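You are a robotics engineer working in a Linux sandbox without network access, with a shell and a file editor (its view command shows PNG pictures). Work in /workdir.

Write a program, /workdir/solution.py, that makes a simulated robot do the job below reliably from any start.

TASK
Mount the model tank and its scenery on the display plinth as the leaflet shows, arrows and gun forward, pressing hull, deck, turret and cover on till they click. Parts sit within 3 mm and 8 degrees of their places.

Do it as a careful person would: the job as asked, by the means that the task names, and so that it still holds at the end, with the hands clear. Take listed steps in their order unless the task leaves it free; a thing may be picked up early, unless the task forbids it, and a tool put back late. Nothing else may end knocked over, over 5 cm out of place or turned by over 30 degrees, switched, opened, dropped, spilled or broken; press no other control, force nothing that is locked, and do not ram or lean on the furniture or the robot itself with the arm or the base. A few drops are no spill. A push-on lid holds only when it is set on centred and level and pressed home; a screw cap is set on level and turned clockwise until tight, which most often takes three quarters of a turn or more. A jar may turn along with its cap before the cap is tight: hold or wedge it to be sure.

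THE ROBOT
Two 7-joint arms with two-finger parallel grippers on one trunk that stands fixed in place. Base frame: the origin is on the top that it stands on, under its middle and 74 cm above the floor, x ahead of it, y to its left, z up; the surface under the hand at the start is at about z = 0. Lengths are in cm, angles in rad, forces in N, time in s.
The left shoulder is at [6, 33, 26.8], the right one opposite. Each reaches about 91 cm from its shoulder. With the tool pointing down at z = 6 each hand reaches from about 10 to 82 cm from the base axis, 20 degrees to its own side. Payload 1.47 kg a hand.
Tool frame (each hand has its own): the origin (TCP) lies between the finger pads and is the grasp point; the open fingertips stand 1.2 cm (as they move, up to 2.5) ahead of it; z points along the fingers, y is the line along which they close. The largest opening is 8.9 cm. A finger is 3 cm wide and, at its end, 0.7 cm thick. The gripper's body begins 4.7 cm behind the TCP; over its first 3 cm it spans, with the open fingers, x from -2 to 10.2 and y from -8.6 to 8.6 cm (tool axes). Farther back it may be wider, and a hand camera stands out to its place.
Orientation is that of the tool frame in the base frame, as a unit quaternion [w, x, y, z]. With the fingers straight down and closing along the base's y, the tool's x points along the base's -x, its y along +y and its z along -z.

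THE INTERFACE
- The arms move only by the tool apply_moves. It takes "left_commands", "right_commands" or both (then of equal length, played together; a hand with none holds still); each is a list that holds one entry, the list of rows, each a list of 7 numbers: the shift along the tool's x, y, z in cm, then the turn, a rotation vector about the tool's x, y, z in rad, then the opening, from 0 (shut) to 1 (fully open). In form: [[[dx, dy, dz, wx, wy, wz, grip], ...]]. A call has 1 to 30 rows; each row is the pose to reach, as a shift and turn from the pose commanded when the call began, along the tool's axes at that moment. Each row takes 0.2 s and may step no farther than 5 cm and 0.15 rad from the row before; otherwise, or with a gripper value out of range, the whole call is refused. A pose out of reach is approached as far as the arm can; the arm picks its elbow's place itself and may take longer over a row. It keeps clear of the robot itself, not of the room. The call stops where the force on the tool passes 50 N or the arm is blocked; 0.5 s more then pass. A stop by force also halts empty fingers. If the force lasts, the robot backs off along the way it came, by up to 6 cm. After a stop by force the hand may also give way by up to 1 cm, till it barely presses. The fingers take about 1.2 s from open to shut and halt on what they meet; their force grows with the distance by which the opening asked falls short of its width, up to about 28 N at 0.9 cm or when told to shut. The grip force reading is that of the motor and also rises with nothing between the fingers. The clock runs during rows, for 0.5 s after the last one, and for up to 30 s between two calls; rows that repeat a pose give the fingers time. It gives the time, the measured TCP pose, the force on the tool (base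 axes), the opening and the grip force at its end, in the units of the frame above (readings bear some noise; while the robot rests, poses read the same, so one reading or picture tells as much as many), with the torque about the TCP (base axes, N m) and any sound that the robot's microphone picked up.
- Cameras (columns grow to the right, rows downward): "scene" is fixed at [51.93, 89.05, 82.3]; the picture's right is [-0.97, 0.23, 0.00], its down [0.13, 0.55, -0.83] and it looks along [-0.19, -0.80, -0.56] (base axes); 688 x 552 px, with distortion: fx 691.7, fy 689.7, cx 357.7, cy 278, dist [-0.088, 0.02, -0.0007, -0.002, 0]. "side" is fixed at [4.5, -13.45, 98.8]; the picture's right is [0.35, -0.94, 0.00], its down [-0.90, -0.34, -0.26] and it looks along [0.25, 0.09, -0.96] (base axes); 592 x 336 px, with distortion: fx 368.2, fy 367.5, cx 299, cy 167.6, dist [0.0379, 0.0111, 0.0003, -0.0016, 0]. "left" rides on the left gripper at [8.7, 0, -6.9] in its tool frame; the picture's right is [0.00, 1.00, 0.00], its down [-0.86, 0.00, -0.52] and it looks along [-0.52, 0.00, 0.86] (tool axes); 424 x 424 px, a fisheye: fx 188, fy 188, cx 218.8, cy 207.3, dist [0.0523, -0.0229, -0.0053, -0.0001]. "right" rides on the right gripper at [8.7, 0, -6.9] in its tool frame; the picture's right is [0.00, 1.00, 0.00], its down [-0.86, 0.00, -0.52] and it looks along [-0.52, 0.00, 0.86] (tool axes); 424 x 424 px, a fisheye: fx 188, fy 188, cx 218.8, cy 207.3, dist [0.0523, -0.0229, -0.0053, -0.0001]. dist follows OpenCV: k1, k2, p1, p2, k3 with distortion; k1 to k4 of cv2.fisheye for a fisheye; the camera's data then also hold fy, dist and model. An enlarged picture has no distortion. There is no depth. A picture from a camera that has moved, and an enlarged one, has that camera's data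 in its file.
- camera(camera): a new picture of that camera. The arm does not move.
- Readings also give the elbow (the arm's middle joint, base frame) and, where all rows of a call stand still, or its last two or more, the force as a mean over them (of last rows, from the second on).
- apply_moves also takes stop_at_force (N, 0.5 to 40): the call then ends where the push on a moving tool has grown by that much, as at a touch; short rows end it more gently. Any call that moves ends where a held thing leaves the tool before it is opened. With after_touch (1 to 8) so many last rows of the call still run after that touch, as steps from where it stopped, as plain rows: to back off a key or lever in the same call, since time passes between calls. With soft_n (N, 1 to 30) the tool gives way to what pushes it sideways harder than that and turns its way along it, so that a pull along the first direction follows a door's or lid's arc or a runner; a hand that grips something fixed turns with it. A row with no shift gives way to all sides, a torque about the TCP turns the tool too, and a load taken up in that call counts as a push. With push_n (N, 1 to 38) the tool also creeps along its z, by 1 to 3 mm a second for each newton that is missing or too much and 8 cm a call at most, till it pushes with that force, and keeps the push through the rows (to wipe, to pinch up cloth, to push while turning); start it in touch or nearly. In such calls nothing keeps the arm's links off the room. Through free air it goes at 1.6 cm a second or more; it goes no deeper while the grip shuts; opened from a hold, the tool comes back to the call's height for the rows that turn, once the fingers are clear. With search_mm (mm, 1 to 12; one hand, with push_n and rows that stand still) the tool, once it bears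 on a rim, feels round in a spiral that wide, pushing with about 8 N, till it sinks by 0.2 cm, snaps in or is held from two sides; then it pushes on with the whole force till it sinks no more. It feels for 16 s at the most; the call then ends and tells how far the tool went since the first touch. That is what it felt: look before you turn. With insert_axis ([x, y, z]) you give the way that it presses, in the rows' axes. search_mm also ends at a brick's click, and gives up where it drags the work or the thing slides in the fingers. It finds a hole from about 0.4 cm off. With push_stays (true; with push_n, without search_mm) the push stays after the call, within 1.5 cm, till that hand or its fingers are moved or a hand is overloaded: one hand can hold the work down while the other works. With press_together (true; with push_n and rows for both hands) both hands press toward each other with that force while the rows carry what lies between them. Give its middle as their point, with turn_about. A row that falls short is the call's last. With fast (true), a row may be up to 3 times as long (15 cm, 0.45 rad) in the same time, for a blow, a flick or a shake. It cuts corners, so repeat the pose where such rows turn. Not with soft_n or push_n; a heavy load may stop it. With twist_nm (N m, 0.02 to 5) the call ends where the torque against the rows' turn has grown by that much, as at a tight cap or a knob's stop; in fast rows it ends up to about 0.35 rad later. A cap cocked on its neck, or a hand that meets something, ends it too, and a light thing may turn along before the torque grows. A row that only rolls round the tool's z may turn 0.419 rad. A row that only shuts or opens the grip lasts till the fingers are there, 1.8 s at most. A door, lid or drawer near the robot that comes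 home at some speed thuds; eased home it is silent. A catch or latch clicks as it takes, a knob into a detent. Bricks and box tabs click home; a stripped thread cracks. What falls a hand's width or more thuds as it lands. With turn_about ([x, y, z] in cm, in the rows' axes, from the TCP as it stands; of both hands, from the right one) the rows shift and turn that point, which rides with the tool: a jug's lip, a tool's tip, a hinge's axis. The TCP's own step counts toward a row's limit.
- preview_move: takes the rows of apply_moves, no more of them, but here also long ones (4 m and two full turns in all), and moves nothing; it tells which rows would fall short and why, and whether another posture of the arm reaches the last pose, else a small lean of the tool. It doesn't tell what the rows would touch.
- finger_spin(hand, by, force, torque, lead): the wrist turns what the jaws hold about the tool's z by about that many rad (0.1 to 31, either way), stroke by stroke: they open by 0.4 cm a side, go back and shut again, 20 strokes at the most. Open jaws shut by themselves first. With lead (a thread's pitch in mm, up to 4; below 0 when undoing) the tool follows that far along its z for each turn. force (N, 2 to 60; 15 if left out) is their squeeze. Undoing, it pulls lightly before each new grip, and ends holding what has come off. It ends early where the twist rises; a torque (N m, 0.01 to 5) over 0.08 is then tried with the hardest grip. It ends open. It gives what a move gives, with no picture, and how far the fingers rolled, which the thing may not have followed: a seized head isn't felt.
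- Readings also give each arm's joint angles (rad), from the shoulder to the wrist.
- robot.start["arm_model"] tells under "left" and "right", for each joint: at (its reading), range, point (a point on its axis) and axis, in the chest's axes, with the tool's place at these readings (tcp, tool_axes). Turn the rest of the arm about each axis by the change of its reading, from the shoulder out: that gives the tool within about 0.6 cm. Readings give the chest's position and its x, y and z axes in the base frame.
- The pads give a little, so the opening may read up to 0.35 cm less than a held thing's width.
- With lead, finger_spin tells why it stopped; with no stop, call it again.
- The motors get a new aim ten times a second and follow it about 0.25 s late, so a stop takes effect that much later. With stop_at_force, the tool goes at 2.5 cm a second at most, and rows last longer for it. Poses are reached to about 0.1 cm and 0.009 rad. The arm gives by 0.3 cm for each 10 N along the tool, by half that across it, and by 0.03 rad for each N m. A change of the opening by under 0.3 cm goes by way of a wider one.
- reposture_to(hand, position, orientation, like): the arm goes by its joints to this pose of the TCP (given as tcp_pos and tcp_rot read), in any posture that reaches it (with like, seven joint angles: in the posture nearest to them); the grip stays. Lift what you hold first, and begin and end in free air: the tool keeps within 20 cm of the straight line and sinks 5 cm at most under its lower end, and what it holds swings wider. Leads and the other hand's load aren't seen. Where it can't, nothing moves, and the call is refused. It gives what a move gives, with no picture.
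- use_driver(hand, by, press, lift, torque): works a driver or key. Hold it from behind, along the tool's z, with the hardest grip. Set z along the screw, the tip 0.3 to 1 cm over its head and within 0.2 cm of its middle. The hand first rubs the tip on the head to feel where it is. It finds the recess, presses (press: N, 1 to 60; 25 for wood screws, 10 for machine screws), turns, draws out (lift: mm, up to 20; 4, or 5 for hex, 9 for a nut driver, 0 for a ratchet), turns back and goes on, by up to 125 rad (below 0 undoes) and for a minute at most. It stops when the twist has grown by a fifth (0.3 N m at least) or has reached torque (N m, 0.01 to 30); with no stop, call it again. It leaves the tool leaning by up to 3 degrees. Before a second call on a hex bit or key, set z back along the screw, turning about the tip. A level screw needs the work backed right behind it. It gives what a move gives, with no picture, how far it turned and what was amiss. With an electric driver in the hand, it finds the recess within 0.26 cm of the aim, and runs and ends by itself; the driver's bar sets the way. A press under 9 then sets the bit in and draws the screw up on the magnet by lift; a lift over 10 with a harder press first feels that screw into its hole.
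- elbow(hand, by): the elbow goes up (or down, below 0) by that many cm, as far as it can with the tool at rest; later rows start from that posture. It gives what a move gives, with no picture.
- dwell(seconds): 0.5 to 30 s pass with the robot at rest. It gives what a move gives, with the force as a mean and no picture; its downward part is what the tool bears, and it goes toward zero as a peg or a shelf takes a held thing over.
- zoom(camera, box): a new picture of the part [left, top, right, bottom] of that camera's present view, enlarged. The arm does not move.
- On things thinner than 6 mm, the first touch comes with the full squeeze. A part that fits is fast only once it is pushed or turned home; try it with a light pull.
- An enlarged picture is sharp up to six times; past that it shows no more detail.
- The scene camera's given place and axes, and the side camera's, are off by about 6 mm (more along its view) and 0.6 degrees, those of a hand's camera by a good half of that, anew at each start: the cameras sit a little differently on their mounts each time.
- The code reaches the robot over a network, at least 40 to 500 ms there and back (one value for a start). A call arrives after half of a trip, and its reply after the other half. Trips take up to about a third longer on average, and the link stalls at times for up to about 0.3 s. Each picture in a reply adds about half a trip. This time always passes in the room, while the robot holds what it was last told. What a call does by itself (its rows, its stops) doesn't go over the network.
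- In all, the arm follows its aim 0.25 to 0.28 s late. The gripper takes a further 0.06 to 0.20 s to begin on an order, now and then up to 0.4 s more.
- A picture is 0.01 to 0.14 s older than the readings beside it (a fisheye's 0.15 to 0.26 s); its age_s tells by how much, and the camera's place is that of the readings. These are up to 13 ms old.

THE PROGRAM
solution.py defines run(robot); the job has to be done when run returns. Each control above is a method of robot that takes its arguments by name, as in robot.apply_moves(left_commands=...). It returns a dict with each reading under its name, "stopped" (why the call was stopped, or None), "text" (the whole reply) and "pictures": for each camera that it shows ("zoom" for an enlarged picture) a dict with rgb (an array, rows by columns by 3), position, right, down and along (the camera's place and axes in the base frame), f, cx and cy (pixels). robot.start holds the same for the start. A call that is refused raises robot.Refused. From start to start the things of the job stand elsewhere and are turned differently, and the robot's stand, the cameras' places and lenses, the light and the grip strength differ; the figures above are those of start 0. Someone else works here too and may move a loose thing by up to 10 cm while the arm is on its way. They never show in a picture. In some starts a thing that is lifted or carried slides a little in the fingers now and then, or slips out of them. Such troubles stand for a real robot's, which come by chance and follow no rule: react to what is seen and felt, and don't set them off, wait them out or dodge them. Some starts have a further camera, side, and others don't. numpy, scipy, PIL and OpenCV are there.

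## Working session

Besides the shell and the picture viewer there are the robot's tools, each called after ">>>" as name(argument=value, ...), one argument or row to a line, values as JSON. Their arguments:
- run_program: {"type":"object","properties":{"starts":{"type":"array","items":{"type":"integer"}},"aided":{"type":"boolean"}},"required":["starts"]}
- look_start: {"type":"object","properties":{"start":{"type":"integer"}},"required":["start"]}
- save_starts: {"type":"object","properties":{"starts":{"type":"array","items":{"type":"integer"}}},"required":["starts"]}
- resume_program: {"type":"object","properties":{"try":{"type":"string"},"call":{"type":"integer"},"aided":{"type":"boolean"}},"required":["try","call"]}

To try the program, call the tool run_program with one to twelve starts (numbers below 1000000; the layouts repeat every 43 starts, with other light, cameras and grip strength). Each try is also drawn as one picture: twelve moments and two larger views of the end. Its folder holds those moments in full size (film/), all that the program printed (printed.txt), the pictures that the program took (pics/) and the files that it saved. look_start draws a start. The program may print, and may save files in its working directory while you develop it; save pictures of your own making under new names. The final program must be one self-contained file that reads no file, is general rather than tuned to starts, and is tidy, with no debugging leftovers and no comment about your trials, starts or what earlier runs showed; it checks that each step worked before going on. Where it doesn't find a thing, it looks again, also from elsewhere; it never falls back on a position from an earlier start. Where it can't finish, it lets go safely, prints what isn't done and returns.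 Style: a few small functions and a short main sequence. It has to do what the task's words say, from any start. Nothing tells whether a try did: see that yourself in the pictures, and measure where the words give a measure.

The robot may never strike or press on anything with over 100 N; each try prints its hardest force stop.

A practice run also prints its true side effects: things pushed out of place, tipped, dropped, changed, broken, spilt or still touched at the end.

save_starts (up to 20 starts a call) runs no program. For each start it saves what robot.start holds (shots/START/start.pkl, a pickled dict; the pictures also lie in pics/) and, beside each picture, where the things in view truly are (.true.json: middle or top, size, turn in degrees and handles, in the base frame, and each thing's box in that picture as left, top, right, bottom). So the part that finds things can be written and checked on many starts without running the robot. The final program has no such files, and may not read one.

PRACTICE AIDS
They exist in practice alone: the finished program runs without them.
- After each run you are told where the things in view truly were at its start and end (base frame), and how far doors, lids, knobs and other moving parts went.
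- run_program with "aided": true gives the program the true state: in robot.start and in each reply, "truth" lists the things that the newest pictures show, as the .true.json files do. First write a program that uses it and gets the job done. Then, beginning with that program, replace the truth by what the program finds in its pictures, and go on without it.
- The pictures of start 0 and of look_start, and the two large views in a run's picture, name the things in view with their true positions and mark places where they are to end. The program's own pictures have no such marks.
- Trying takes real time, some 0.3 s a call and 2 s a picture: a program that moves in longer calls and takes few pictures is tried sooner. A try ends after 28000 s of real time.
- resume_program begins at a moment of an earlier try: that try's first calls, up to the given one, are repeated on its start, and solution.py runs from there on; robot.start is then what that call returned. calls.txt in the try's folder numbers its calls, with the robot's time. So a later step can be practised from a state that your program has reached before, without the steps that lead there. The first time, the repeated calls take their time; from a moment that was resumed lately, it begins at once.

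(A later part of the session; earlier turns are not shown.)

```bash
cd /workdir/dev; cat src/5_arm.py src/6_plan.py
```

```text
# ---------------------------------------------------------------- the arms

FULL_OPENING = 8.9
BASES = {"left": np.array([6, 33]), "right": np.array([6, -33])}
PARKED = {"left": (44, 48, 46, 0, 0), "right": (14, -70, 30, -1.4, 0)}
EASY_JOINTS = [0, -0.3, 0, 2.1, 0, 1.3, 0]
POSTS, POST_RADIUS = [(0, 0), *BASES.values()], 6.5     # the robot's mast and columns
LANE = 31           # x of the free lane between the robot and the leaflet
LEAFLET_FOOT = 43   # the leaflet is taken to lean back from here unless a part shows that there is more room
CARRY = 7.4         # hand and load travel this high, above all parts

PROFILE = [(3.7, -15), (3, -9), (2.4, -4.8), (0, -4.8), (-2.4, -4.8), (-2.7, -7), (-3, -10), (-3.7, -15), (-4.5, -22)]
BODY = mirrored(*[(x, y, z) for x, z in PROFILE for y in (0, 2.6, 5.2)],                       # the gripper's housing,
                (-5.7, 1.6, -8.4), (-5.7, 0, -8.4), (-5.7, 1.6, -12),                          # its plug
                (9.8, 2, -6.7), (9.8, 0, -6.7), (11, 2, -8.8), (7, 1.5, -7), (4.5, 1.5, -7))   # and its camera


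def fingertip(opening):
    """How far the fingertips stand ahead of the TCP."""
    return sqrt(5.5 ** 2 - (opening / 2 - 0.9) ** 2) - 3


def fingers(opening):
    tip, half = fingertip(opening), opening / 2
    profile = [(half, tip), (half + 0.7, tip), (half + 1.15, tip - 0.9), (half + 2.5, -1.5),
               (5.2 + 0.4 * opening, -4), (half, -2)]
    finger = np.array([(x, y, z) for x in (-1.5, 0, 1.5) for y, z in profile])
    return [finger, finger * [1, -1, 1]]


def hand_points(opening):
    return np.vstack([*fingers(opening), BODY])


def room_gaps(points, foot=LEAFLET_FOOT):
    """How far the points keep from the robot's posts and the leaflet."""
    leaflet = (foot + 0.7 * points[:, 2] - points[:, 0]).min()
    return np.array([leaflet, *(norm(points[:, :2] - post, axis=1).min() - POST_RADIUS for post in POSTS)])


def room_cost(points, foot=LEAFLET_FOOT):
    return np.maximum(0, 1 - room_gaps(points, foot)) @ (2, 2, 3, 3)


def above(pose, shape, height=CARRY):
    """The pose raised till all of the shape that rides on the tool is at least that high."""
    return raised(pose, max(0, height - moved(hand_frame(pose), shape)[:, 2].min()))


class Arm:
    def __init__(self, robot, side):
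        self.robot, self.side, self.base = robot, side, BASES[side]
        self.lens = robot.start["pictures"][side]
        self.white = np.median(self.lens["rgb"][-55:-25, 180:260], axis=(0, 1))     # the gripper's white body
        self.mount_error, self.calibrated = np.zeros(6), False
        self.bias = np.eye(4)       # from the TCP's reading to where the camera's data put it
        self.grip, self.clicks = 1.0, 0     # clicks counts the catches that took, less those that gave way
        self.load, self.hold = None, None   # the held part and its frame in the tool's
        self.tried = []             # the frames at which it has set out to grip
        self.stalls, self.tangled = 0, False    # how often it has fallen short, and whether it just has
        self.locate(robot.start)

    def locate(self, reply):
        """Takes the hand's pose from the readings alone."""
        self.read(reply)
        self.aim = self.at          # the commanded frame, from which rows count
        self.doubt = 0.01           # its variance
        self.pose = hand_pose(self.at)
        roll = reply[f"{self.side}_joint angles"][6]
        wound = self.azimuth(self.pose) + (roll if self.side == "left" else -roll)
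        self.pose[3] = wound + wrap(self.pose[3] - wound)

    def read(self, reply):
        w, *vector = reply[f"{self.side}_tcp_rot"]
        self.at = nudge([*reply[f"{self.side}_tcp_pos"], *Rotation.from_quat([*vector, w]).as_rotvec()]) @ self.bias
        self.opening = float(np.clip(reply[f"{self.side}_width"], 0, FULL_OPENING))
        self.elbow_height = reply[f"{self.side}_elbow"][2]
        self.clicks += str(reply.get("heard")).count("snap") - str(reply.get("heard")).count("pop")

    def shape(self):
        """Points of the hand and its load, in the tool frame."""
        return np.vstack([hand_points(self.opening), *self.load_pieces()])

    def load_pieces(self):
        return [moved(self.hold, piece) for piece in self.load.solids] if self.load else []

    def wrist(self, pose):
        """Where the wrist is from the shoulder."""
        x, y, z, yaw, tilt = pose
        return np.r_[(x, y) - self.base, z - 26.8] + 24.7 * np.r_[-sin(tilt) * cos(yaw), -sin(tilt) * sin(yaw), cos(tilt)]

    def azimuth(self, pose):
        return atan2(*self.wrist(pose)[1::-1])

    def unwound(self, pose):
        """The same pose, with its yaw counted so that the wrist is turned by less than half a turn."""
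        return np.r_[pose[:3], self.azimuth(pose) + wrap(pose[3] - self.azimuth(pose)), pose[4]]

    def strain(self, pose):
        """Grows as the pose folds, stretches or twists the arm, or lays it against the mast or a column."""
        wrist, twist = self.wrist(pose), abs(pose[3] - self.azimuth(pose))
        mast = norm(self.base + wrist[:2] * np.clip(-self.base @ wrist[:2] / (wrist[:2] @ wrist[:2]), 0, 1))
        other = norm(wrist[:2] + (0, 2 * self.base[1]))
        column = min(norm(0.64 * pose[:2] + 0.36 * (self.base + wrist[:2]) - base) for base in BASES.values())
        excess = np.maximum(0, (21 - norm(wrist[:2]), norm(wrist) - 64, 10 * (twist - 2.4),
                                13 - mast, 23 - other, 3 * (13 - column)))
        return 0.3 * excess @ excess + 0.1 * twist

    def distrust(self, hand):
        """Grows with each stall of the arm, and with each earlier try to grip at that frame."""
        return 1.5 * (self.stalls + sum(norm((hand - earlier) * (8, 8, 8, 0.5)) < 1.2 for earlier in self.tried))

    def easy_near(self, pose):
        """The pose, shifted as little as it takes to make it easy and clear of the room."""
        def cost(shift):
            trial = pose + shift
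            return 0.2 * norm(shift) + self.strain(trial) + 3 * room_cost(moved(hand_frame(trial), shape))

        shape = self.shape()
        return pose + min(((x, y, 0, 0, 0) for x, y in product(range(-21, 22, 3), repeat=2)), key=cost)

    def route(self, start, goal, shape):
        """Poses that lead up, across and down to the goal, by way of the lane where that is clearer."""
        goal, level = self.unwound(goal), min(max(start[2], goal[2]), 24)
        twists = [pose[3] - self.azimuth(pose) for pose in (start, goal)]

        def across(*vias):
            corners = np.array([start[:2], *vias, goal[:2]])
            poses = np.linspace(start, goal, 7)
            poses[:, 2] = np.maximum(poses[:, 2], level)
            for axis in (0, 1):
                poses[:, axis] = np.interp(range(7), np.linspace(0, 6, len(corners)), corners[:, axis])
            for pose in poses:
                pose[3] = np.clip(pose[3], *(self.azimuth(pose) + np.r_[min(-2.5, *twists), max(2.5, *twists)]))
            return poses

        def cost(poses):
            worst = max(self.strain(pose) + 3 * room_cost(moved(hand_frame(pose), shape)) for pose in poses)
            return worst + 0.02 * norm(np.diff(poses[:, :2], axis=0), axis=1).sum()

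        ways = [across(), across((LANE, (start[1] + goal[1]) / 2)), across((LANE, start[1]), (LANE, goal[1]))]
        return [*min(ways, key=cost), goal]

    def rows(self, poses):
        rows, last = [], np.array([0, 0, 0, 1.0])
        for pose in poses:
            step = inv(self.aim) @ hand_frame(pose)
            turn = Rotation.from_matrix(step[:3, :3]).as_quat()
            last = turn if turn @ last > 0 else -turn
            vector = last[:3] * 2 * atan2(norm(last[:3]), last[3]) / (norm(last[:3]) + 1e-12)
            rows.append([float(value) for value in (*step[:3, 3], *vector, self.grip)])
        return {f"{self.side}_commands": [rows]}

    def reaches(self, poses):
        try:
            return "every row is in reach" in self.robot.preview_move(**self.rows(poses))["text"]
        except self.robot.Refused:
            return False

    def play(self, poses, **limits):
        """One call of rows. Tells whether it was stopped on the way."""
        reply = self.robot.apply_moves(**self.rows(poses), **limits)
        self.read(reply)
        nearest = min(poses, key=lambda pose: norm(hand_frame(pose) - self.at))
        self.track(nearest if reply["stopped"] else poses[-1], "push_n" in limits)
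        if self.load and self.opening < self.grip * FULL_OPENING + 0.1:
            part, self.load = self.load, None
            part.pose = frame(*self.pose[:2])
            raise Setback(f"the {part.name} slipped out of the fingers")
        if any("out of reach" in key for key in reply) and not reply["stopped"] and norm(self.pose - poses[-1]) > 0.3:
            self.stalls, self.tangled = self.stalls + 1, True
            raise Setback(f"the {self.side} arm fell short")
        return bool(reply["stopped"])

    def track(self, expected, crept=False):
        """Updates the commanded frame, weighing where it should be against where the hand has landed."""
        miss = difference(hand_pose(self.at), expected)
        astray = crept or norm(miss[:3]) > 0.3 or norm(miss[3:]) > 0.02
        self.doubt += astray + (0.003 * norm(expected - self.pose)) ** 2 + 0.012 ** 2
        trust = self.doubt / (self.doubt + 0.05 ** 2)
        self.doubt *= 1 - trust
        self.aim = hand_frame(expected) @ nudge(trust * change_of(inv(hand_frame(expected)) @ self.at))
        self.pose = expected + miss * astray

    def move(self, *goals, step=4.0, **limits):
        """Goes through the goals in straight lines and comes to rest. Tells whether it was stopped."""
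        poses = [self.pose]
        for goal in goals:
            change = goal - poses[-1]
            count = int(max(norm(change[:3]) / step, norm(change[3:]) / 0.13)) + 1
            poses.extend(np.linspace(poses[-1], goal, count + 1)[1:])
        poses = poses[1:] + poses[-1:] * 2
        return any(self.play(poses[i:i + 30], **limits) for i in range(0, len(poses), 30))

    def untangle(self):
        """Goes by its joints to an easy posture over the lane."""
        with suppress(Setback):
            self.move(above(self.pose, self.shape(), CARRY + 6))
        self.tangled = False
        self.locate(self.robot.reposture_to(hand=self.side, position=[LANE + 3, 0.8 * float(self.base[1]), 28],
                                            orientation=[0, 1, 0, 0], like=EASY_JOINTS))

    def travel(self, goal):
        if self.tangled:
            self.untangle()
        if self.elbow_height < 41:
            self.read(self.robot.elbow(hand=self.side, by=20))
        if self.move(*self.route(self.pose, np.array(goal, float), self.shape())):
            raise Setback(f"the {self.side} arm was stopped on its way")

    def rise(self):
        self.move(above(self.pose, self.shape()), step=1.5)

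    def touch(self, goal, force=1.5):
        """Creeps toward the goal till the hand bears on something. Gives its height over the goal."""
        self.move(raised(goal, -0.3), step=0.05, stop_at_force=force)
        return self.at[2, 3] - goal[2]

    def push(self, poses, force):
        """Goes through the poses while it pushes down."""
        self.play(poses, push_n=force, insert_axis=(-self.aim[2, :3]).tolist())

    def wiggle(self, centre, radii, force):
        """Pushes down lightly while it goes round the centre in a spiral."""
        spiral = [centre[:2] + radius * np.r_[cos(0.7 * i), sin(0.7 * i)] for i, radius in enumerate([*radii, 0, 0])]
        self.push([np.r_[place, self.pose[2], centre[3:]] for place in spiral], force)

    def park(self):
        self.travel(PARKED[self.side])

    def open(self, opening=FULL_OPENING):
        before, self.grip = self.grip, min(1.0, opening / FULL_OPENING)
        if self.grip != before:
            self.read(self.robot.apply_moves(**{f"{self.side}_commands": [[[0, 0, 0, 0, 0, 0, self.grip]]]}))

    def ease(self):
        """Eases the shut fingers to a grip that suits a small part."""
        self.open(max(self.opening - 0.55, 0.6 * self.opening))

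    def release(self):
        self.load = None
        self.open(self.opening + 0.8)
        self.rise()

    def abandon(self):
        """Lowers the load where it is and lets go."""
        self.move(raised(self.pose, -moved(self.at, self.shape())[:, 2].min()), step=0.3, stop_at_force=3)
        self.release()

    def look(self, points=None):
        """A new picture, enlarged round the points if any are given."""
        if points is None:
            picture = self.robot.camera(camera=self.side)["pictures"][self.side]
        else:
            edges = zoom_box(self.lens, self.at @ MOUNT @ nudge(self.mount_error), points)
            picture = self.robot.zoom(camera=self.side, box=edges)["pictures"]["zoom"]
        view = View(picture, self.white, self.mount_error)
        opaque = fingers(self.opening) + ([] if self.load and self.load.clear else self.load_pieces())
        view.hide([moved(view.hand, piece) for piece in opaque])
        offset = nudge(change_of(inv(self.at) @ view.hand))
        self.bias, self.at, self.aim = self.bias @ offset, self.at @ offset, self.aim @ offset
        return view


# ---------------------------------------------------------------- ways to carry a part

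TILTS = np.radians([0, 12, -12, 22, -22, 32, -30, 42])


@dataclass(eq=False)
class Carry:
    """One way to take a part somewhere."""
    grip: np.ndarray    # the hand's frame in the part's
    width: float        # zero where the shut fingers drag the part
    goal: np.ndarray    # the part's frame at the end
    cost: float

    def opening(self, play=1.6):
        return self.width and self.width + play


def upright(pose):
    return pose[2, 2] > 0.7


def on_side(pose):
    return abs(pose[2, 2]) <= 0.7


def level_under(part, pose):
    """The level frame under the part; if that lies on its side, x points toward its top."""
    heading = pose[:2, 2] if on_side(pose) else pose[:2, 0]
    return frame(*moved(pose, (0, 0, 1))[:2], moved(pose, part.points)[:, 2].min(), atan2(*heading[::-1]))


def grasp(height, width, yaw, tilt):
    """The hand's frame over the origin, with the lowest finger corner at that height."""
    return hand_frame((0, 0, height + 1.5 * abs(sin(tilt)) + fingertip(width) * cos(tilt), yaw, tilt))


def span(part, grip):
    return np.ptp(moved(inv(grip), part.points)[:, 1])


def seatings(part, plinth):
    """The ways to carry a standing part to its seat."""
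    return [Carry(grasp(part.grip, part.width, yaw, tilt), part.width, plinth @ frame(*part.seat, seat_yaw - yaw), 6 * abs(tilt))
            for (yaw, seat_yaw), tilt in product(part.ways, TILTS)]


def rightings(part, pose):
    """The ways to stand a lying part up: the hand comes in low, grips it and swings over.

    A part that is upside down is set on its end, leaning so that it tips onto its foot.
    """
    middle, turn = moved(pose, (0, 0, part.grip if part.clicks else 1.2)), np.arccos(max(pose[2, 2], -0.38))
    for side, lean in product([0] if on_side(pose) else [0, pi], np.radians([64, 56])):
        level = level_under(part, pose) @ frame(yaw=side)
        goal = level @ frame(pitch=-turn) @ inv(level) @ pose
        goal[:3, 3] += level[:3, 3] - level_under(part, goal)[:3, 3]
        hand = hand_frame((*middle, atan2(-level[1, 0], -level[0, 0]), lean))
        width = span(part, inv(pose) @ hand)
        slide = 1.5 - (middle[2] - level[2, 3] - 0.12) / sin(lean)
        yield Carry(inv(pose) @ hand @ frame(slide, 0, -fingertip(width)), width, goal, 4.5 - 4 * lean)


def shifts(part, goals):
    """The ways to carry the part, as it lies, to one of these (cost, frame) pairs."""
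    lie = inv(level_under(part, part.pose)) @ part.pose
    height = max(0.12, moved(lie, box(0, part.width, part.grip, 2 * part.grip))[:, 2].min())
    for yaw, tilt in product(np.arange(0, 2 * pi, pi if on_side(lie) else pi / 2), TILTS):
        usual = not on_side(lie) and abs(sin(yaw)) < 0.5
        width = part.width if usual else span(part, inv(lie) @ frame(yaw=yaw))
        if width < 7:
            grip = inv(lie) @ grasp(height, width, yaw, tilt)
            yield from (Carry(grip, width, goal, cost + 6 * abs(tilt) + 0.5 * (not usual)) for cost, goal in goals)


def drags(part, goals):
    """The ways to drag the part to one of these (cost, frame) pairs, with a corner of the shut fingers on its top."""
    top, length = moved(part.pose, part.points)[:, 2].max(), np.ptp(part.solids[0][:, 0])
    for along, yaw, tilt in product((0, -0.33, 0.33), np.arange(8) * pi / 4, np.radians([12, -22, 42])):
        spot = moved(part.pose, (along * length, 0, 1))[:2]
        grip = inv(part.pose) @ hand_frame((*spot, top, yaw, tilt)) @ frame(1.5 * np.sign(tilt), 0, -fingertip(0))
        for cost, goal in goals:
            leading = along * part.pose[:3, 0] @ (goal - part.pose)[:3, 3]
            yield Carry(grip, 0, goal, cost + 2 * abs(tilt) + 7 * abs(along) - leading)


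def gap(points, solid):
    """How far the points keep from the box round a solid; below zero if they enter it."""
    return np.maximum(solid.min(0) - points, points - solid.max(0)).max(1).min()
```

```bash
cd /workdir/dev; cat src/7_job.py
```

```text
# ---------------------------------------------------------------- the job

LOOKOUTS = (-60, -38, -16, 6, 28)   # y of the camera in the views that cover the table
SPREAD = 64                         # how far apart in y parts of this kit may lie
ASIDE = (-2, 13), (9, 22), (-8, 16)  # y of the camera from a part in the two views that inspect it
SIGHTS = [(2.3, -2, 0, 10), (0.8, -4, 8, 14), (0.8, -4, -8, 14), (0, -1, 0, 10), (-0.8, -4, 8, 14), (-2.3, -2, 0, 10)]
SPIRALS = np.linspace(0.05, 0.17, 18), np.linspace(0.12, 0.35, 28)


def lookout(y):
    return np.array([27, np.clip(y, LOOKOUTS[0], LOOKOUTS[-1] + 2) - 8.7, 27, pi / 2, 0])


class Job:
    def __init__(self, robot):
        self.robot = robot
        self.left, self.right = self.arms = [Arm(robot, side) for side in ("left", "right")]
        self.plinth, *self.parts = self.kit = make_kit()
        self.arm = self.left            # the one at work
        self.bare = self.plinth.paints
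        self.seats = {}                 # the mounted parts and their frames on the plinth
        self.shaken = False             # a mishap may have knocked one of them off
        self.places = []                # where parts lay at first
        self.searches = 0

    def use(self, arm):
        """Parks the other arm, so that this one has the table to itself."""
        if self.arm is not arm:
            self.arm.park()
            self.arm = arm

    def waiting(self):
        return [part for part in self.parts if part not in self.seats]

    def model(self, without=None):
        """The paints of the plinth and of what is mounted on it."""
        return self.bare + [(moved(seat, piece), colour) for part, seat in self.seats.items() if part is not without
                            for piece, colour in part.paints]

    def others(self, part):
        """The rest of the kit, with the poses."""
        poses = {other: other.pose for other in self.kit if other is not part and other.pose is not None}
        return poses | {other: self.plinth.pose @ seat for other, seat in self.seats.items() if other is not part}

    # ------------------------------------------------------------ looking

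    def look_out(self, y):
        self.use(self.right)
        self.arm.open()
        self.arm.travel(lookout(y))

    def look(self, part, points=None):
        """A new view in which to seek the part."""
        view = self.arm.look(points)
        if part is not self.plinth and not self.plinth.lost:
            for piece, colour in self.model(without=part):
                fill(view.backdrop, view.project(moved(self.plinth.pose, piece)), colour)
        return view

    def survey(self):
        """Notes where each part seems to be, and then makes sure."""
        for y in LOOKOUTS:
            self.look_out(y)
            view = self.arm.look()
            for part in self.kit:
                likeness, pose = next(sweep(view, part))
                if likeness > part.likeness:
                    part.likeness, part.pose = likeness, pose
        for part in sorted(self.kit, key=lambda part: part.pose[1, 3]):
            if self.among_kit(part.pose):
                part.likeness, part.pose = self.inspect(part, part.pose[:2, 3])
                if part.likeness > part.par:
                    part.known, part.lost = True, False
                    self.places.append(part.pose[:2, 3])

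    def among_kit(self, pose):
        return all(abs(pose[1, 3] - y) < SPREAD for _, y in self.places)

    def inspect(self, part, place):
        """The part's likeness and pose near that place, from enlarged views from two sides."""
        radius, views = part.radius + 1.5, []
        for y in sorted(place[1] + np.array(ASIDE[self.searches % 3]), key=lambda y: norm(lookout(y) - self.arm.pose)):
            self.look_out(y)
            views.append(self.look(part, lathe((radius, 0), (radius, 2)) + (*place, 0)))
        likeness, pose = next(matches(views, part, all_ways(part, place), (2, 2)))
        tops = {there[2, 3] + solid[:, 2].max() for other, there in self.others(part).items() if other.radius > 4
                for solid in other.solids if gap(moved(inv(there), [(*place, there[2, 3] + 1)]), solid) < part.radius + 1}
        if part.known and tops:
            starts = (likeness, pose), next(matches(views, part, all_ways(part, place, tops, 36), (3, 3)))
            better, perched = settled(views, part, max(starts, key=lambda start: start[0])[1])
            if better > likeness and moved(perched - pose, part.points)[:, 2].mean() > 0.55:
                return better, perched
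        if part.known and part.ways is ONE_WAY and likeness > 0.8 and not shows_top(views, part, pose):
            pose = pose @ part.lying(0, 180)
        return likeness, pose

    def guesses(self, part):
        """Places where the part may be, beginning near where it was. Each search looks from other lookouts."""
        self.searches += 1
        for y in sorted(np.add(LOOKOUTS, 7 * (self.searches % 3 - 1)), key=lambda y: abs(y - 3 - part.pose[1, 3])):
            self.look_out(y)
            for likeness, pose in islice(sweep(self.look(part), part), 3):
                taken = any(not other.lost and other.likeness > likeness and other is not self.plinth
                            and gap(moved(inv(there), [pose[:3, 3]]), other.points) < 0.1
                            for other, there in self.others(part).items())
                if likeness > 0.55 * part.par and not taken and (self.among_kit(pose) or part.was_near(pose)):
                    yield pose[:2, 3]
        if part.known:
            yield part.pose[:2, 3]

    def find(self, part):
        """Searches the table for the part. Near where it was, a poorer match does if there is no good one."""
        finds = []
        for place in self.guesses(part):
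            likeness, pose = self.inspect(part, place)
            merit = likeness / part.par + 0.1 * part.was_near(pose)
            if merit > (0.75 if part.was_near(pose) else 0.93):
                finds.append((merit, likeness, pose))
            if merit > 1:
                break
        if not finds:
            raise Setback(f"the {part.name} did not turn up in any view")
        _, part.likeness, part.pose = max(finds, key=lambda find: find[0])
        part.known, part.lost = True, False

    def hide_mounted(self, view):
        view.hide([moved(self.plinth.pose @ seat, piece) for part, seat in self.seats.items() for piece in part.pieces])
        return view

    def measure(self, part):
        """Measures the part from where the hand is."""
        view = self.look(part, moved(part.pose, np.vstack(part.pieces)))
        turns = [shifted(part.pose, 0, 0, turn) for turn in np.radians([0] if part.ways is ANY_WAY else range(-8, 9, 2))]
        likeness, pose = next(matches([view], part, turns, (2.5, 2.5)))
        part.lost = likeness < 0.65 * min(part.par, part.likeness) or norm(pose[:2, 3] - part.pose[:2, 3]) > 1.8
        if part.lost:
            raise Setback(f"the {part.name} was no longer there")
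        if part.on_table():
            fits = [fit(self.hide_mounted(view), part, start) for start in (pose, part.pose)]
            pose = max(fits, key=lambda fitted: support(view, part, fitted))
        part.pose = pose

    def in_seat(self, part):
        pose = self.plinth.pose @ self.seats[part]
        return next(matches([self.look(part, moved(pose, part.points))], part, [pose], (0.3, 0.3)))[0] > 0.38

    def review(self):
        """Looks whether the scenery is still in its seats. What is not has to be mounted again."""
        missing = [part for part in self.seats if not part.clicks]
        for aside in ASIDE[0]:
            if missing:
                self.look_out(self.plinth.pose[1, 3] + aside)
                self.measure(self.plinth)
                missing = [part for part in missing if not self.in_seat(part)]
        for part in missing:
            part.pose, part.lost = self.plinth.pose @ self.seats.pop(part), True
        self.plinth.paints, self.shaken = self.model(), False

    def calibrate(self):
        """Finds how the arm's camera sits, from views of the plinth from several sides."""
        arm, middle, views = self.arm, self.plinth.pose[:2, 3], []
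        arm.open()
        for twist, *place in SIGHTS[::1 if arm.pose[3] > arm.azimuth(arm.pose) else -1]:
            yaw = atan2(*(middle - arm.base)[::-1]) + twist
            sight = arm.easy_near(np.r_[moved(frame(*middle, 0, yaw), place), yaw, 0])
            if arm.reaches(arm.route(arm.pose, sight, arm.shape())):
                arm.travel(sight)
                views.append(self.hide_mounted(arm.look(moved(self.plinth.pose, self.plinth.points))))
        if len(views) < 4:
            arm.stalls += 1
            raise Setback(f"the {arm.side} arm could not look at the plinth from all sides")
        pose = fit_mount(views, self.plinth, self.plinth.pose)
        if min(support(view, self.plinth, pose) for view in views) < 0.35:
            arm.mount_error[:] = 0
            self.plinth.lost = True
            raise Setback("the views of the plinth do not agree")
        self.plinth.pose, arm.calibrated = pose, True

    # ------------------------------------------------------------ planning

    def crowding(self, part, hand, opening):
        """Grows as the hand at that frame comes near the room or other parts."""
        points = moved(hand, hand_points(opening))
        cost = room_cost(points, max(LEAFLET_FOOT, hand[0, 3] + 3)) + 20 * max(0, 0.6 - moved(hand, BODY)[:, 2].min())
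        for other, pose in self.others(part).items():
            if norm(pose[:2, 3] - hand[:2, 3]) < 35:
                room = min(gap(moved(inv(pose), points), solid) for solid in other.solids)
                cost += max(0, 1 - room) + 20 * np.clip(-room, 0, 0.5)
        return cost

    def ranked(self, part, pose, carries):
        """The carries of the part from that pose by either arm, as (cost, arm, carry), easiest first."""
        options = []
        for carry in carries:
            ends = pose @ carry.grip, carry.goal @ carry.grip
            cost = carry.cost + sum(self.crowding(part, end, carry.opening(play)) for end, play in zip(ends, (1.6, 0.8)))
            for arm in self.arms:
                strain = sum(arm.strain(arm.unwound(hand_pose(end))) for end in ends)
                options.append((cost + strain + 0.8 * (arm is self.left) + arm.distrust(ends[0]), arm, carry))
        return sorted(options, key=lambda option: option[0])

    def choose(self, part, carries, limit):
        """Puts the arm to work that can do one of the carries most easily, and gives that carry, if any."""
        for cost, arm, carry in self.ranked(part, part.pose, carries)[:20]:
            if cost < limit:
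                self.use(arm)
                if not arm.calibrated:
                    self.calibrate()
                pick, place = (arm.unwound(hand_pose(end @ carry.grip)) for end in (part.pose, carry.goal))
                empty = hand_points(carry.opening())
                loaded = np.vstack([empty, moved(inv(carry.grip), part.points)])
                across = arm.route(above(pick, loaded), above(place, loaded), loaded) if carry.width else []
                arm.open(carry.opening())
                if arm.reaches([*arm.route(arm.pose, above(pick, empty), empty), pick, *across, raised(place, -0.3)]):
                    return carry

    def onward(self, part, pose):
        """The carries that take the part on from that pose: to its seat, or first onto its foot."""
        return seatings(part, self.plinth.pose) if upright(pose) else list(rightings(part, pose))

    def clearance(self, part, pose):
        """How far the part at that pose would keep from everything else."""
        spots = moved(pose, part.spots)
        return min(*room_gaps(spots, LEAFLET_FOOT + 4),
                   *(gap(moved(inv(there), spots), solid) for other, there in self.others(part).items() for solid in other.solids))

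    def handy_places(self, part):
        """Free places among those of the kit from which the part is easy to take on, as (cost, frame)."""
        lie = inv(level_under(part, part.pose)) @ part.pose
        poses = [frame(*(one + other) / 2, 0, turn * pi / 4) @ lie
                 for one, other in combinations_with_replacement(self.places, 2) for turn in range(8)]
        poses.sort(key=lambda pose: 0.15 * abs(pose[0, 3] - LANE) - min(self.clearance(part, pose), 7))
        costs = [self.ranked(part, pose, self.onward(part, pose)[::3])[0][0] if part.on_table() else 0.02 * i
                 for i, pose in enumerate(poses[:60]) if self.clearance(part, pose) > 1]
        return [(costs[i], poses[i]) for i in np.argsort(costs)[:8]]

    def open_places(self, part):
        """Places near the part, with more room, to which it can slide, as (cost, frame)."""
        options = []
        for turn in np.arange(16) * pi / 8:
            way = [shifted(part.pose, far * cos(turn), far * sin(turn), 0) for far in np.linspace(0, 6, 5)]
            rooms = np.array([self.clearance(part, pose) for pose in way])
            blocked = np.maximum(0, min(rooms[0], 0.5) - rooms).sum()
            outward = norm(way[-1][:2, 3] - np.mean(self.places, axis=0))
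            options.append((10 * blocked + max(0, 6 - rooms[-1]) + 0.1 * outward, way[-1]))
        return sorted(options, key=lambda option: option[0])[:5]

    # ------------------------------------------------------------ handling

    def aim(self, part, carry):
        """The hand's pose on the part."""
        return self.arm.pose + difference(hand_pose(part.pose @ carry.grip), self.arm.pose)

    def approach(self, part, carry):
        """Brings the hand down to just over its pose on the part."""
        arm = self.arm
        arm.tried.append(part.pose @ carry.grip)
        arm.travel(above(self.aim(part, carry), arm.shape()))
        self.measure(part)
        arm.move(above(self.aim(part, carry), arm.shape()))
        if arm.move(raised(self.aim(part, carry), 0.5), step=0.5, stop_at_force=4):
            raise Setback(f"the fingers met something on their way down to the {part.name}")

    def pick(self, part, carry):
        arm = self.arm
        self.approach(part, carry)
        if part.on_table():
            self.measure(part)
        arm.move(self.aim(part, carry), step=0.15, stop_at_force=3)
        arm.open(0)
        slack = 0.4 if part.on_table() and upright(part.pose) else 0.6 * carry.width
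        if not carry.width - slack < arm.opening < carry.width + min(slack, 1):
            raise Setback(f"the fingers did not close on the {part.name}")
        shift = (inv(arm.at) @ part.pose - inv(carry.grip))[:3, 3]     # the pads centre and square the part
        arm.ease()
        if arm.move(raised(arm.pose, 0.8), step=0.3, stop_at_force=8):
            raise Setback(f"the {part.name} did not come up")
        if not part.on_table():
            arm.open(0)
            arm.ease()
        arm.load, arm.hold = part, frame(shift[0], 0, shift[2]) @ inv(carry.grip)
        arm.rise()

    def drag(self, part, carry):
        arm = self.arm
        self.approach(part, carry)
        arm.touch(above(raised(arm.pose, -2), arm.shape(), 0.6))
        arm.push(np.linspace(arm.pose, arm.pose + np.r_[(carry.goal - part.pose)[:3, 3], 0, 0], 20), 3)
        part.pose, part.lost = carry.goal, True
        arm.rise()

    def put_down(self, goal):
        arm, part = self.arm, self.arm.load
        pose = above(arm.unwound(hand_pose(goal @ inv(arm.hold))), arm.shape(), 0)
        arm.travel(above(pose, arm.shape()))
        if not arm.move(raised(pose, 1), step=0.4, stop_at_force=3):
            arm.touch(pose)
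        part.pose, part.lost = goal, True
        arm.release()

    def sink(self, part, home):
        """Feels for the ground beside the pocket, then works the part in. Tells whether it went in."""
        arm, aside = self.arm, home + np.r_[-0.3 * np.sign(part.seat[1]) * self.plinth.pose[:2, 1], 0, 0, 0]
        arm.move(raised(aside, arm.pose[2] - home[2]))
        ground = arm.touch(aside)
        arm.move(raised(aside, ground + 0.25), raised(home, ground + 0.25), step=0.2)
        for radii in (None, *SPIRALS):
            if radii is not None:
                arm.wiggle(home, radii, 2)
            if arm.touch(home) < ground - 0.65 * part.depth:
                return True
        return False

    def press(self, part, home):
        """Presses on the part's top with the fingertips."""
        arm, top = self.arm, raised(home, part.points[:, 2].max() - part.grip)
        arm.move(raised(top, 1.1), step=1)
        arm.open(part.width - 1.5)
        arm.touch(top, 8)
        arm.move(raised(top, 1.1), step=1)
        arm.open(part.width + 2)

    def click(self, part, home, due):
        """Works the part onto its seat and presses it. Tells whether it clicked, and else grips it again."""
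        arm, self.arm.load = self.arm, None
        arm.open(arm.opening - 0.17)    # a light grip lets it settle
        for radii in (None, *SPIRALS):
            if arm.clicks < due and radii is not None:
                arm.wiggle(home, radii, 1.5)
            if arm.clicks < due:
                arm.touch(home, 3)
        arm.open(part.width + 0.8)
        if arm.clicks < due:
            self.press(part, home)
        if arm.clicks < due:
            arm.move(raised(home, 0.15), step=0.3, stop_at_force=3)
            arm.open(0)
            arm.ease()
            arm.load = part
        return arm.clicks >= due

    def insert(self, part, seat):
        def home():
            return arm.unwound(hand_pose(self.plinth.pose @ seat @ inv(arm.hold)))

        arm, due = self.arm, self.arm.clicks + 1
        for _ in range(3):
            arm.travel(above(home(), arm.shape()))
            self.measure(self.plinth)
            arm.move(above(home(), arm.shape()))
            if not arm.move(raised(home(), part.depth + 0.9), step=0.4, stop_at_force=3):
                if self.click(part, home(), due) if part.clicks else self.sink(part, home()):
                    self.seats[part] = seat
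                    self.plinth.paints = self.model()
                    arm.release()
                    return
            arm.rise()
        raise Setback(f"the {part.name} did not go into its seat")

    def advance(self, part):
        """Takes the part to its seat if it can, and else to where that will be easier."""
        plinth = self.plinth.pose
        if carry := part.on_table() and self.choose(part, self.onward(part, part.pose), 9):
            self.pick(part, carry)
            self.insert(part, inv(plinth) @ carry.goal) if upright(part.pose) else self.put_down(carry.goal)
        elif carry := self.choose(part, shifts(part, self.handy_places(part)), 9 if part.on_table() else 18):
            self.pick(part, carry)
            self.put_down(carry.goal)
        elif carry := self.choose(part, drags(part, self.open_places(part)), 40):
            self.drag(part, carry)
        else:
            raise Setback(f"no arm can take the {part.name} from where it lies")

    def tackle(self, part):
        """Looks for whatever is in doubt, and goes on with the part if it is still the next one."""
        if not self.places:
            self.survey()
        for thing in self.plinth, part:
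            if thing.lost:
                self.find(thing)
        if self.shaken and part.on_table():
            self.review()
        if part is self.waiting()[0]:
            self.advance(part)

    def recover(self, part):
        """Puts back what the hand holds, and gets it clear."""
        part.lost = self.shaken = True
        if self.arm.load:
            self.arm.rise()
            self.put_down(part.pose)
        else:
            self.arm.release()

    def attempt(self, step, *arguments):
        """Tells whether the step went through."""
        try:
            step(*arguments)
        except (Setback, self.robot.Refused) as setback:
            print(f"Setback: {setback}.")
            return False
        return True

    def work_on(self, part):
        """One try with the part. Tells whether the job can go on."""
        part.tries += 1
        return part.tries <= 14 and (self.attempt(self.tackle, part) or any(self.attempt(self.recover, part) for _ in range(3)))


def run(robot):
    job = Job(robot)
    while job.waiting() and job.work_on(job.waiting()[0]):
        pass
    if job.arm.load:
        job.attempt(job.arm.abandon)
    job.attempt(job.arm.park)
    undone = ", ".join(part.name for part in job.waiting())
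    print(f"Not mounted: {undone}." if undone else "All parts are mounted.")
```

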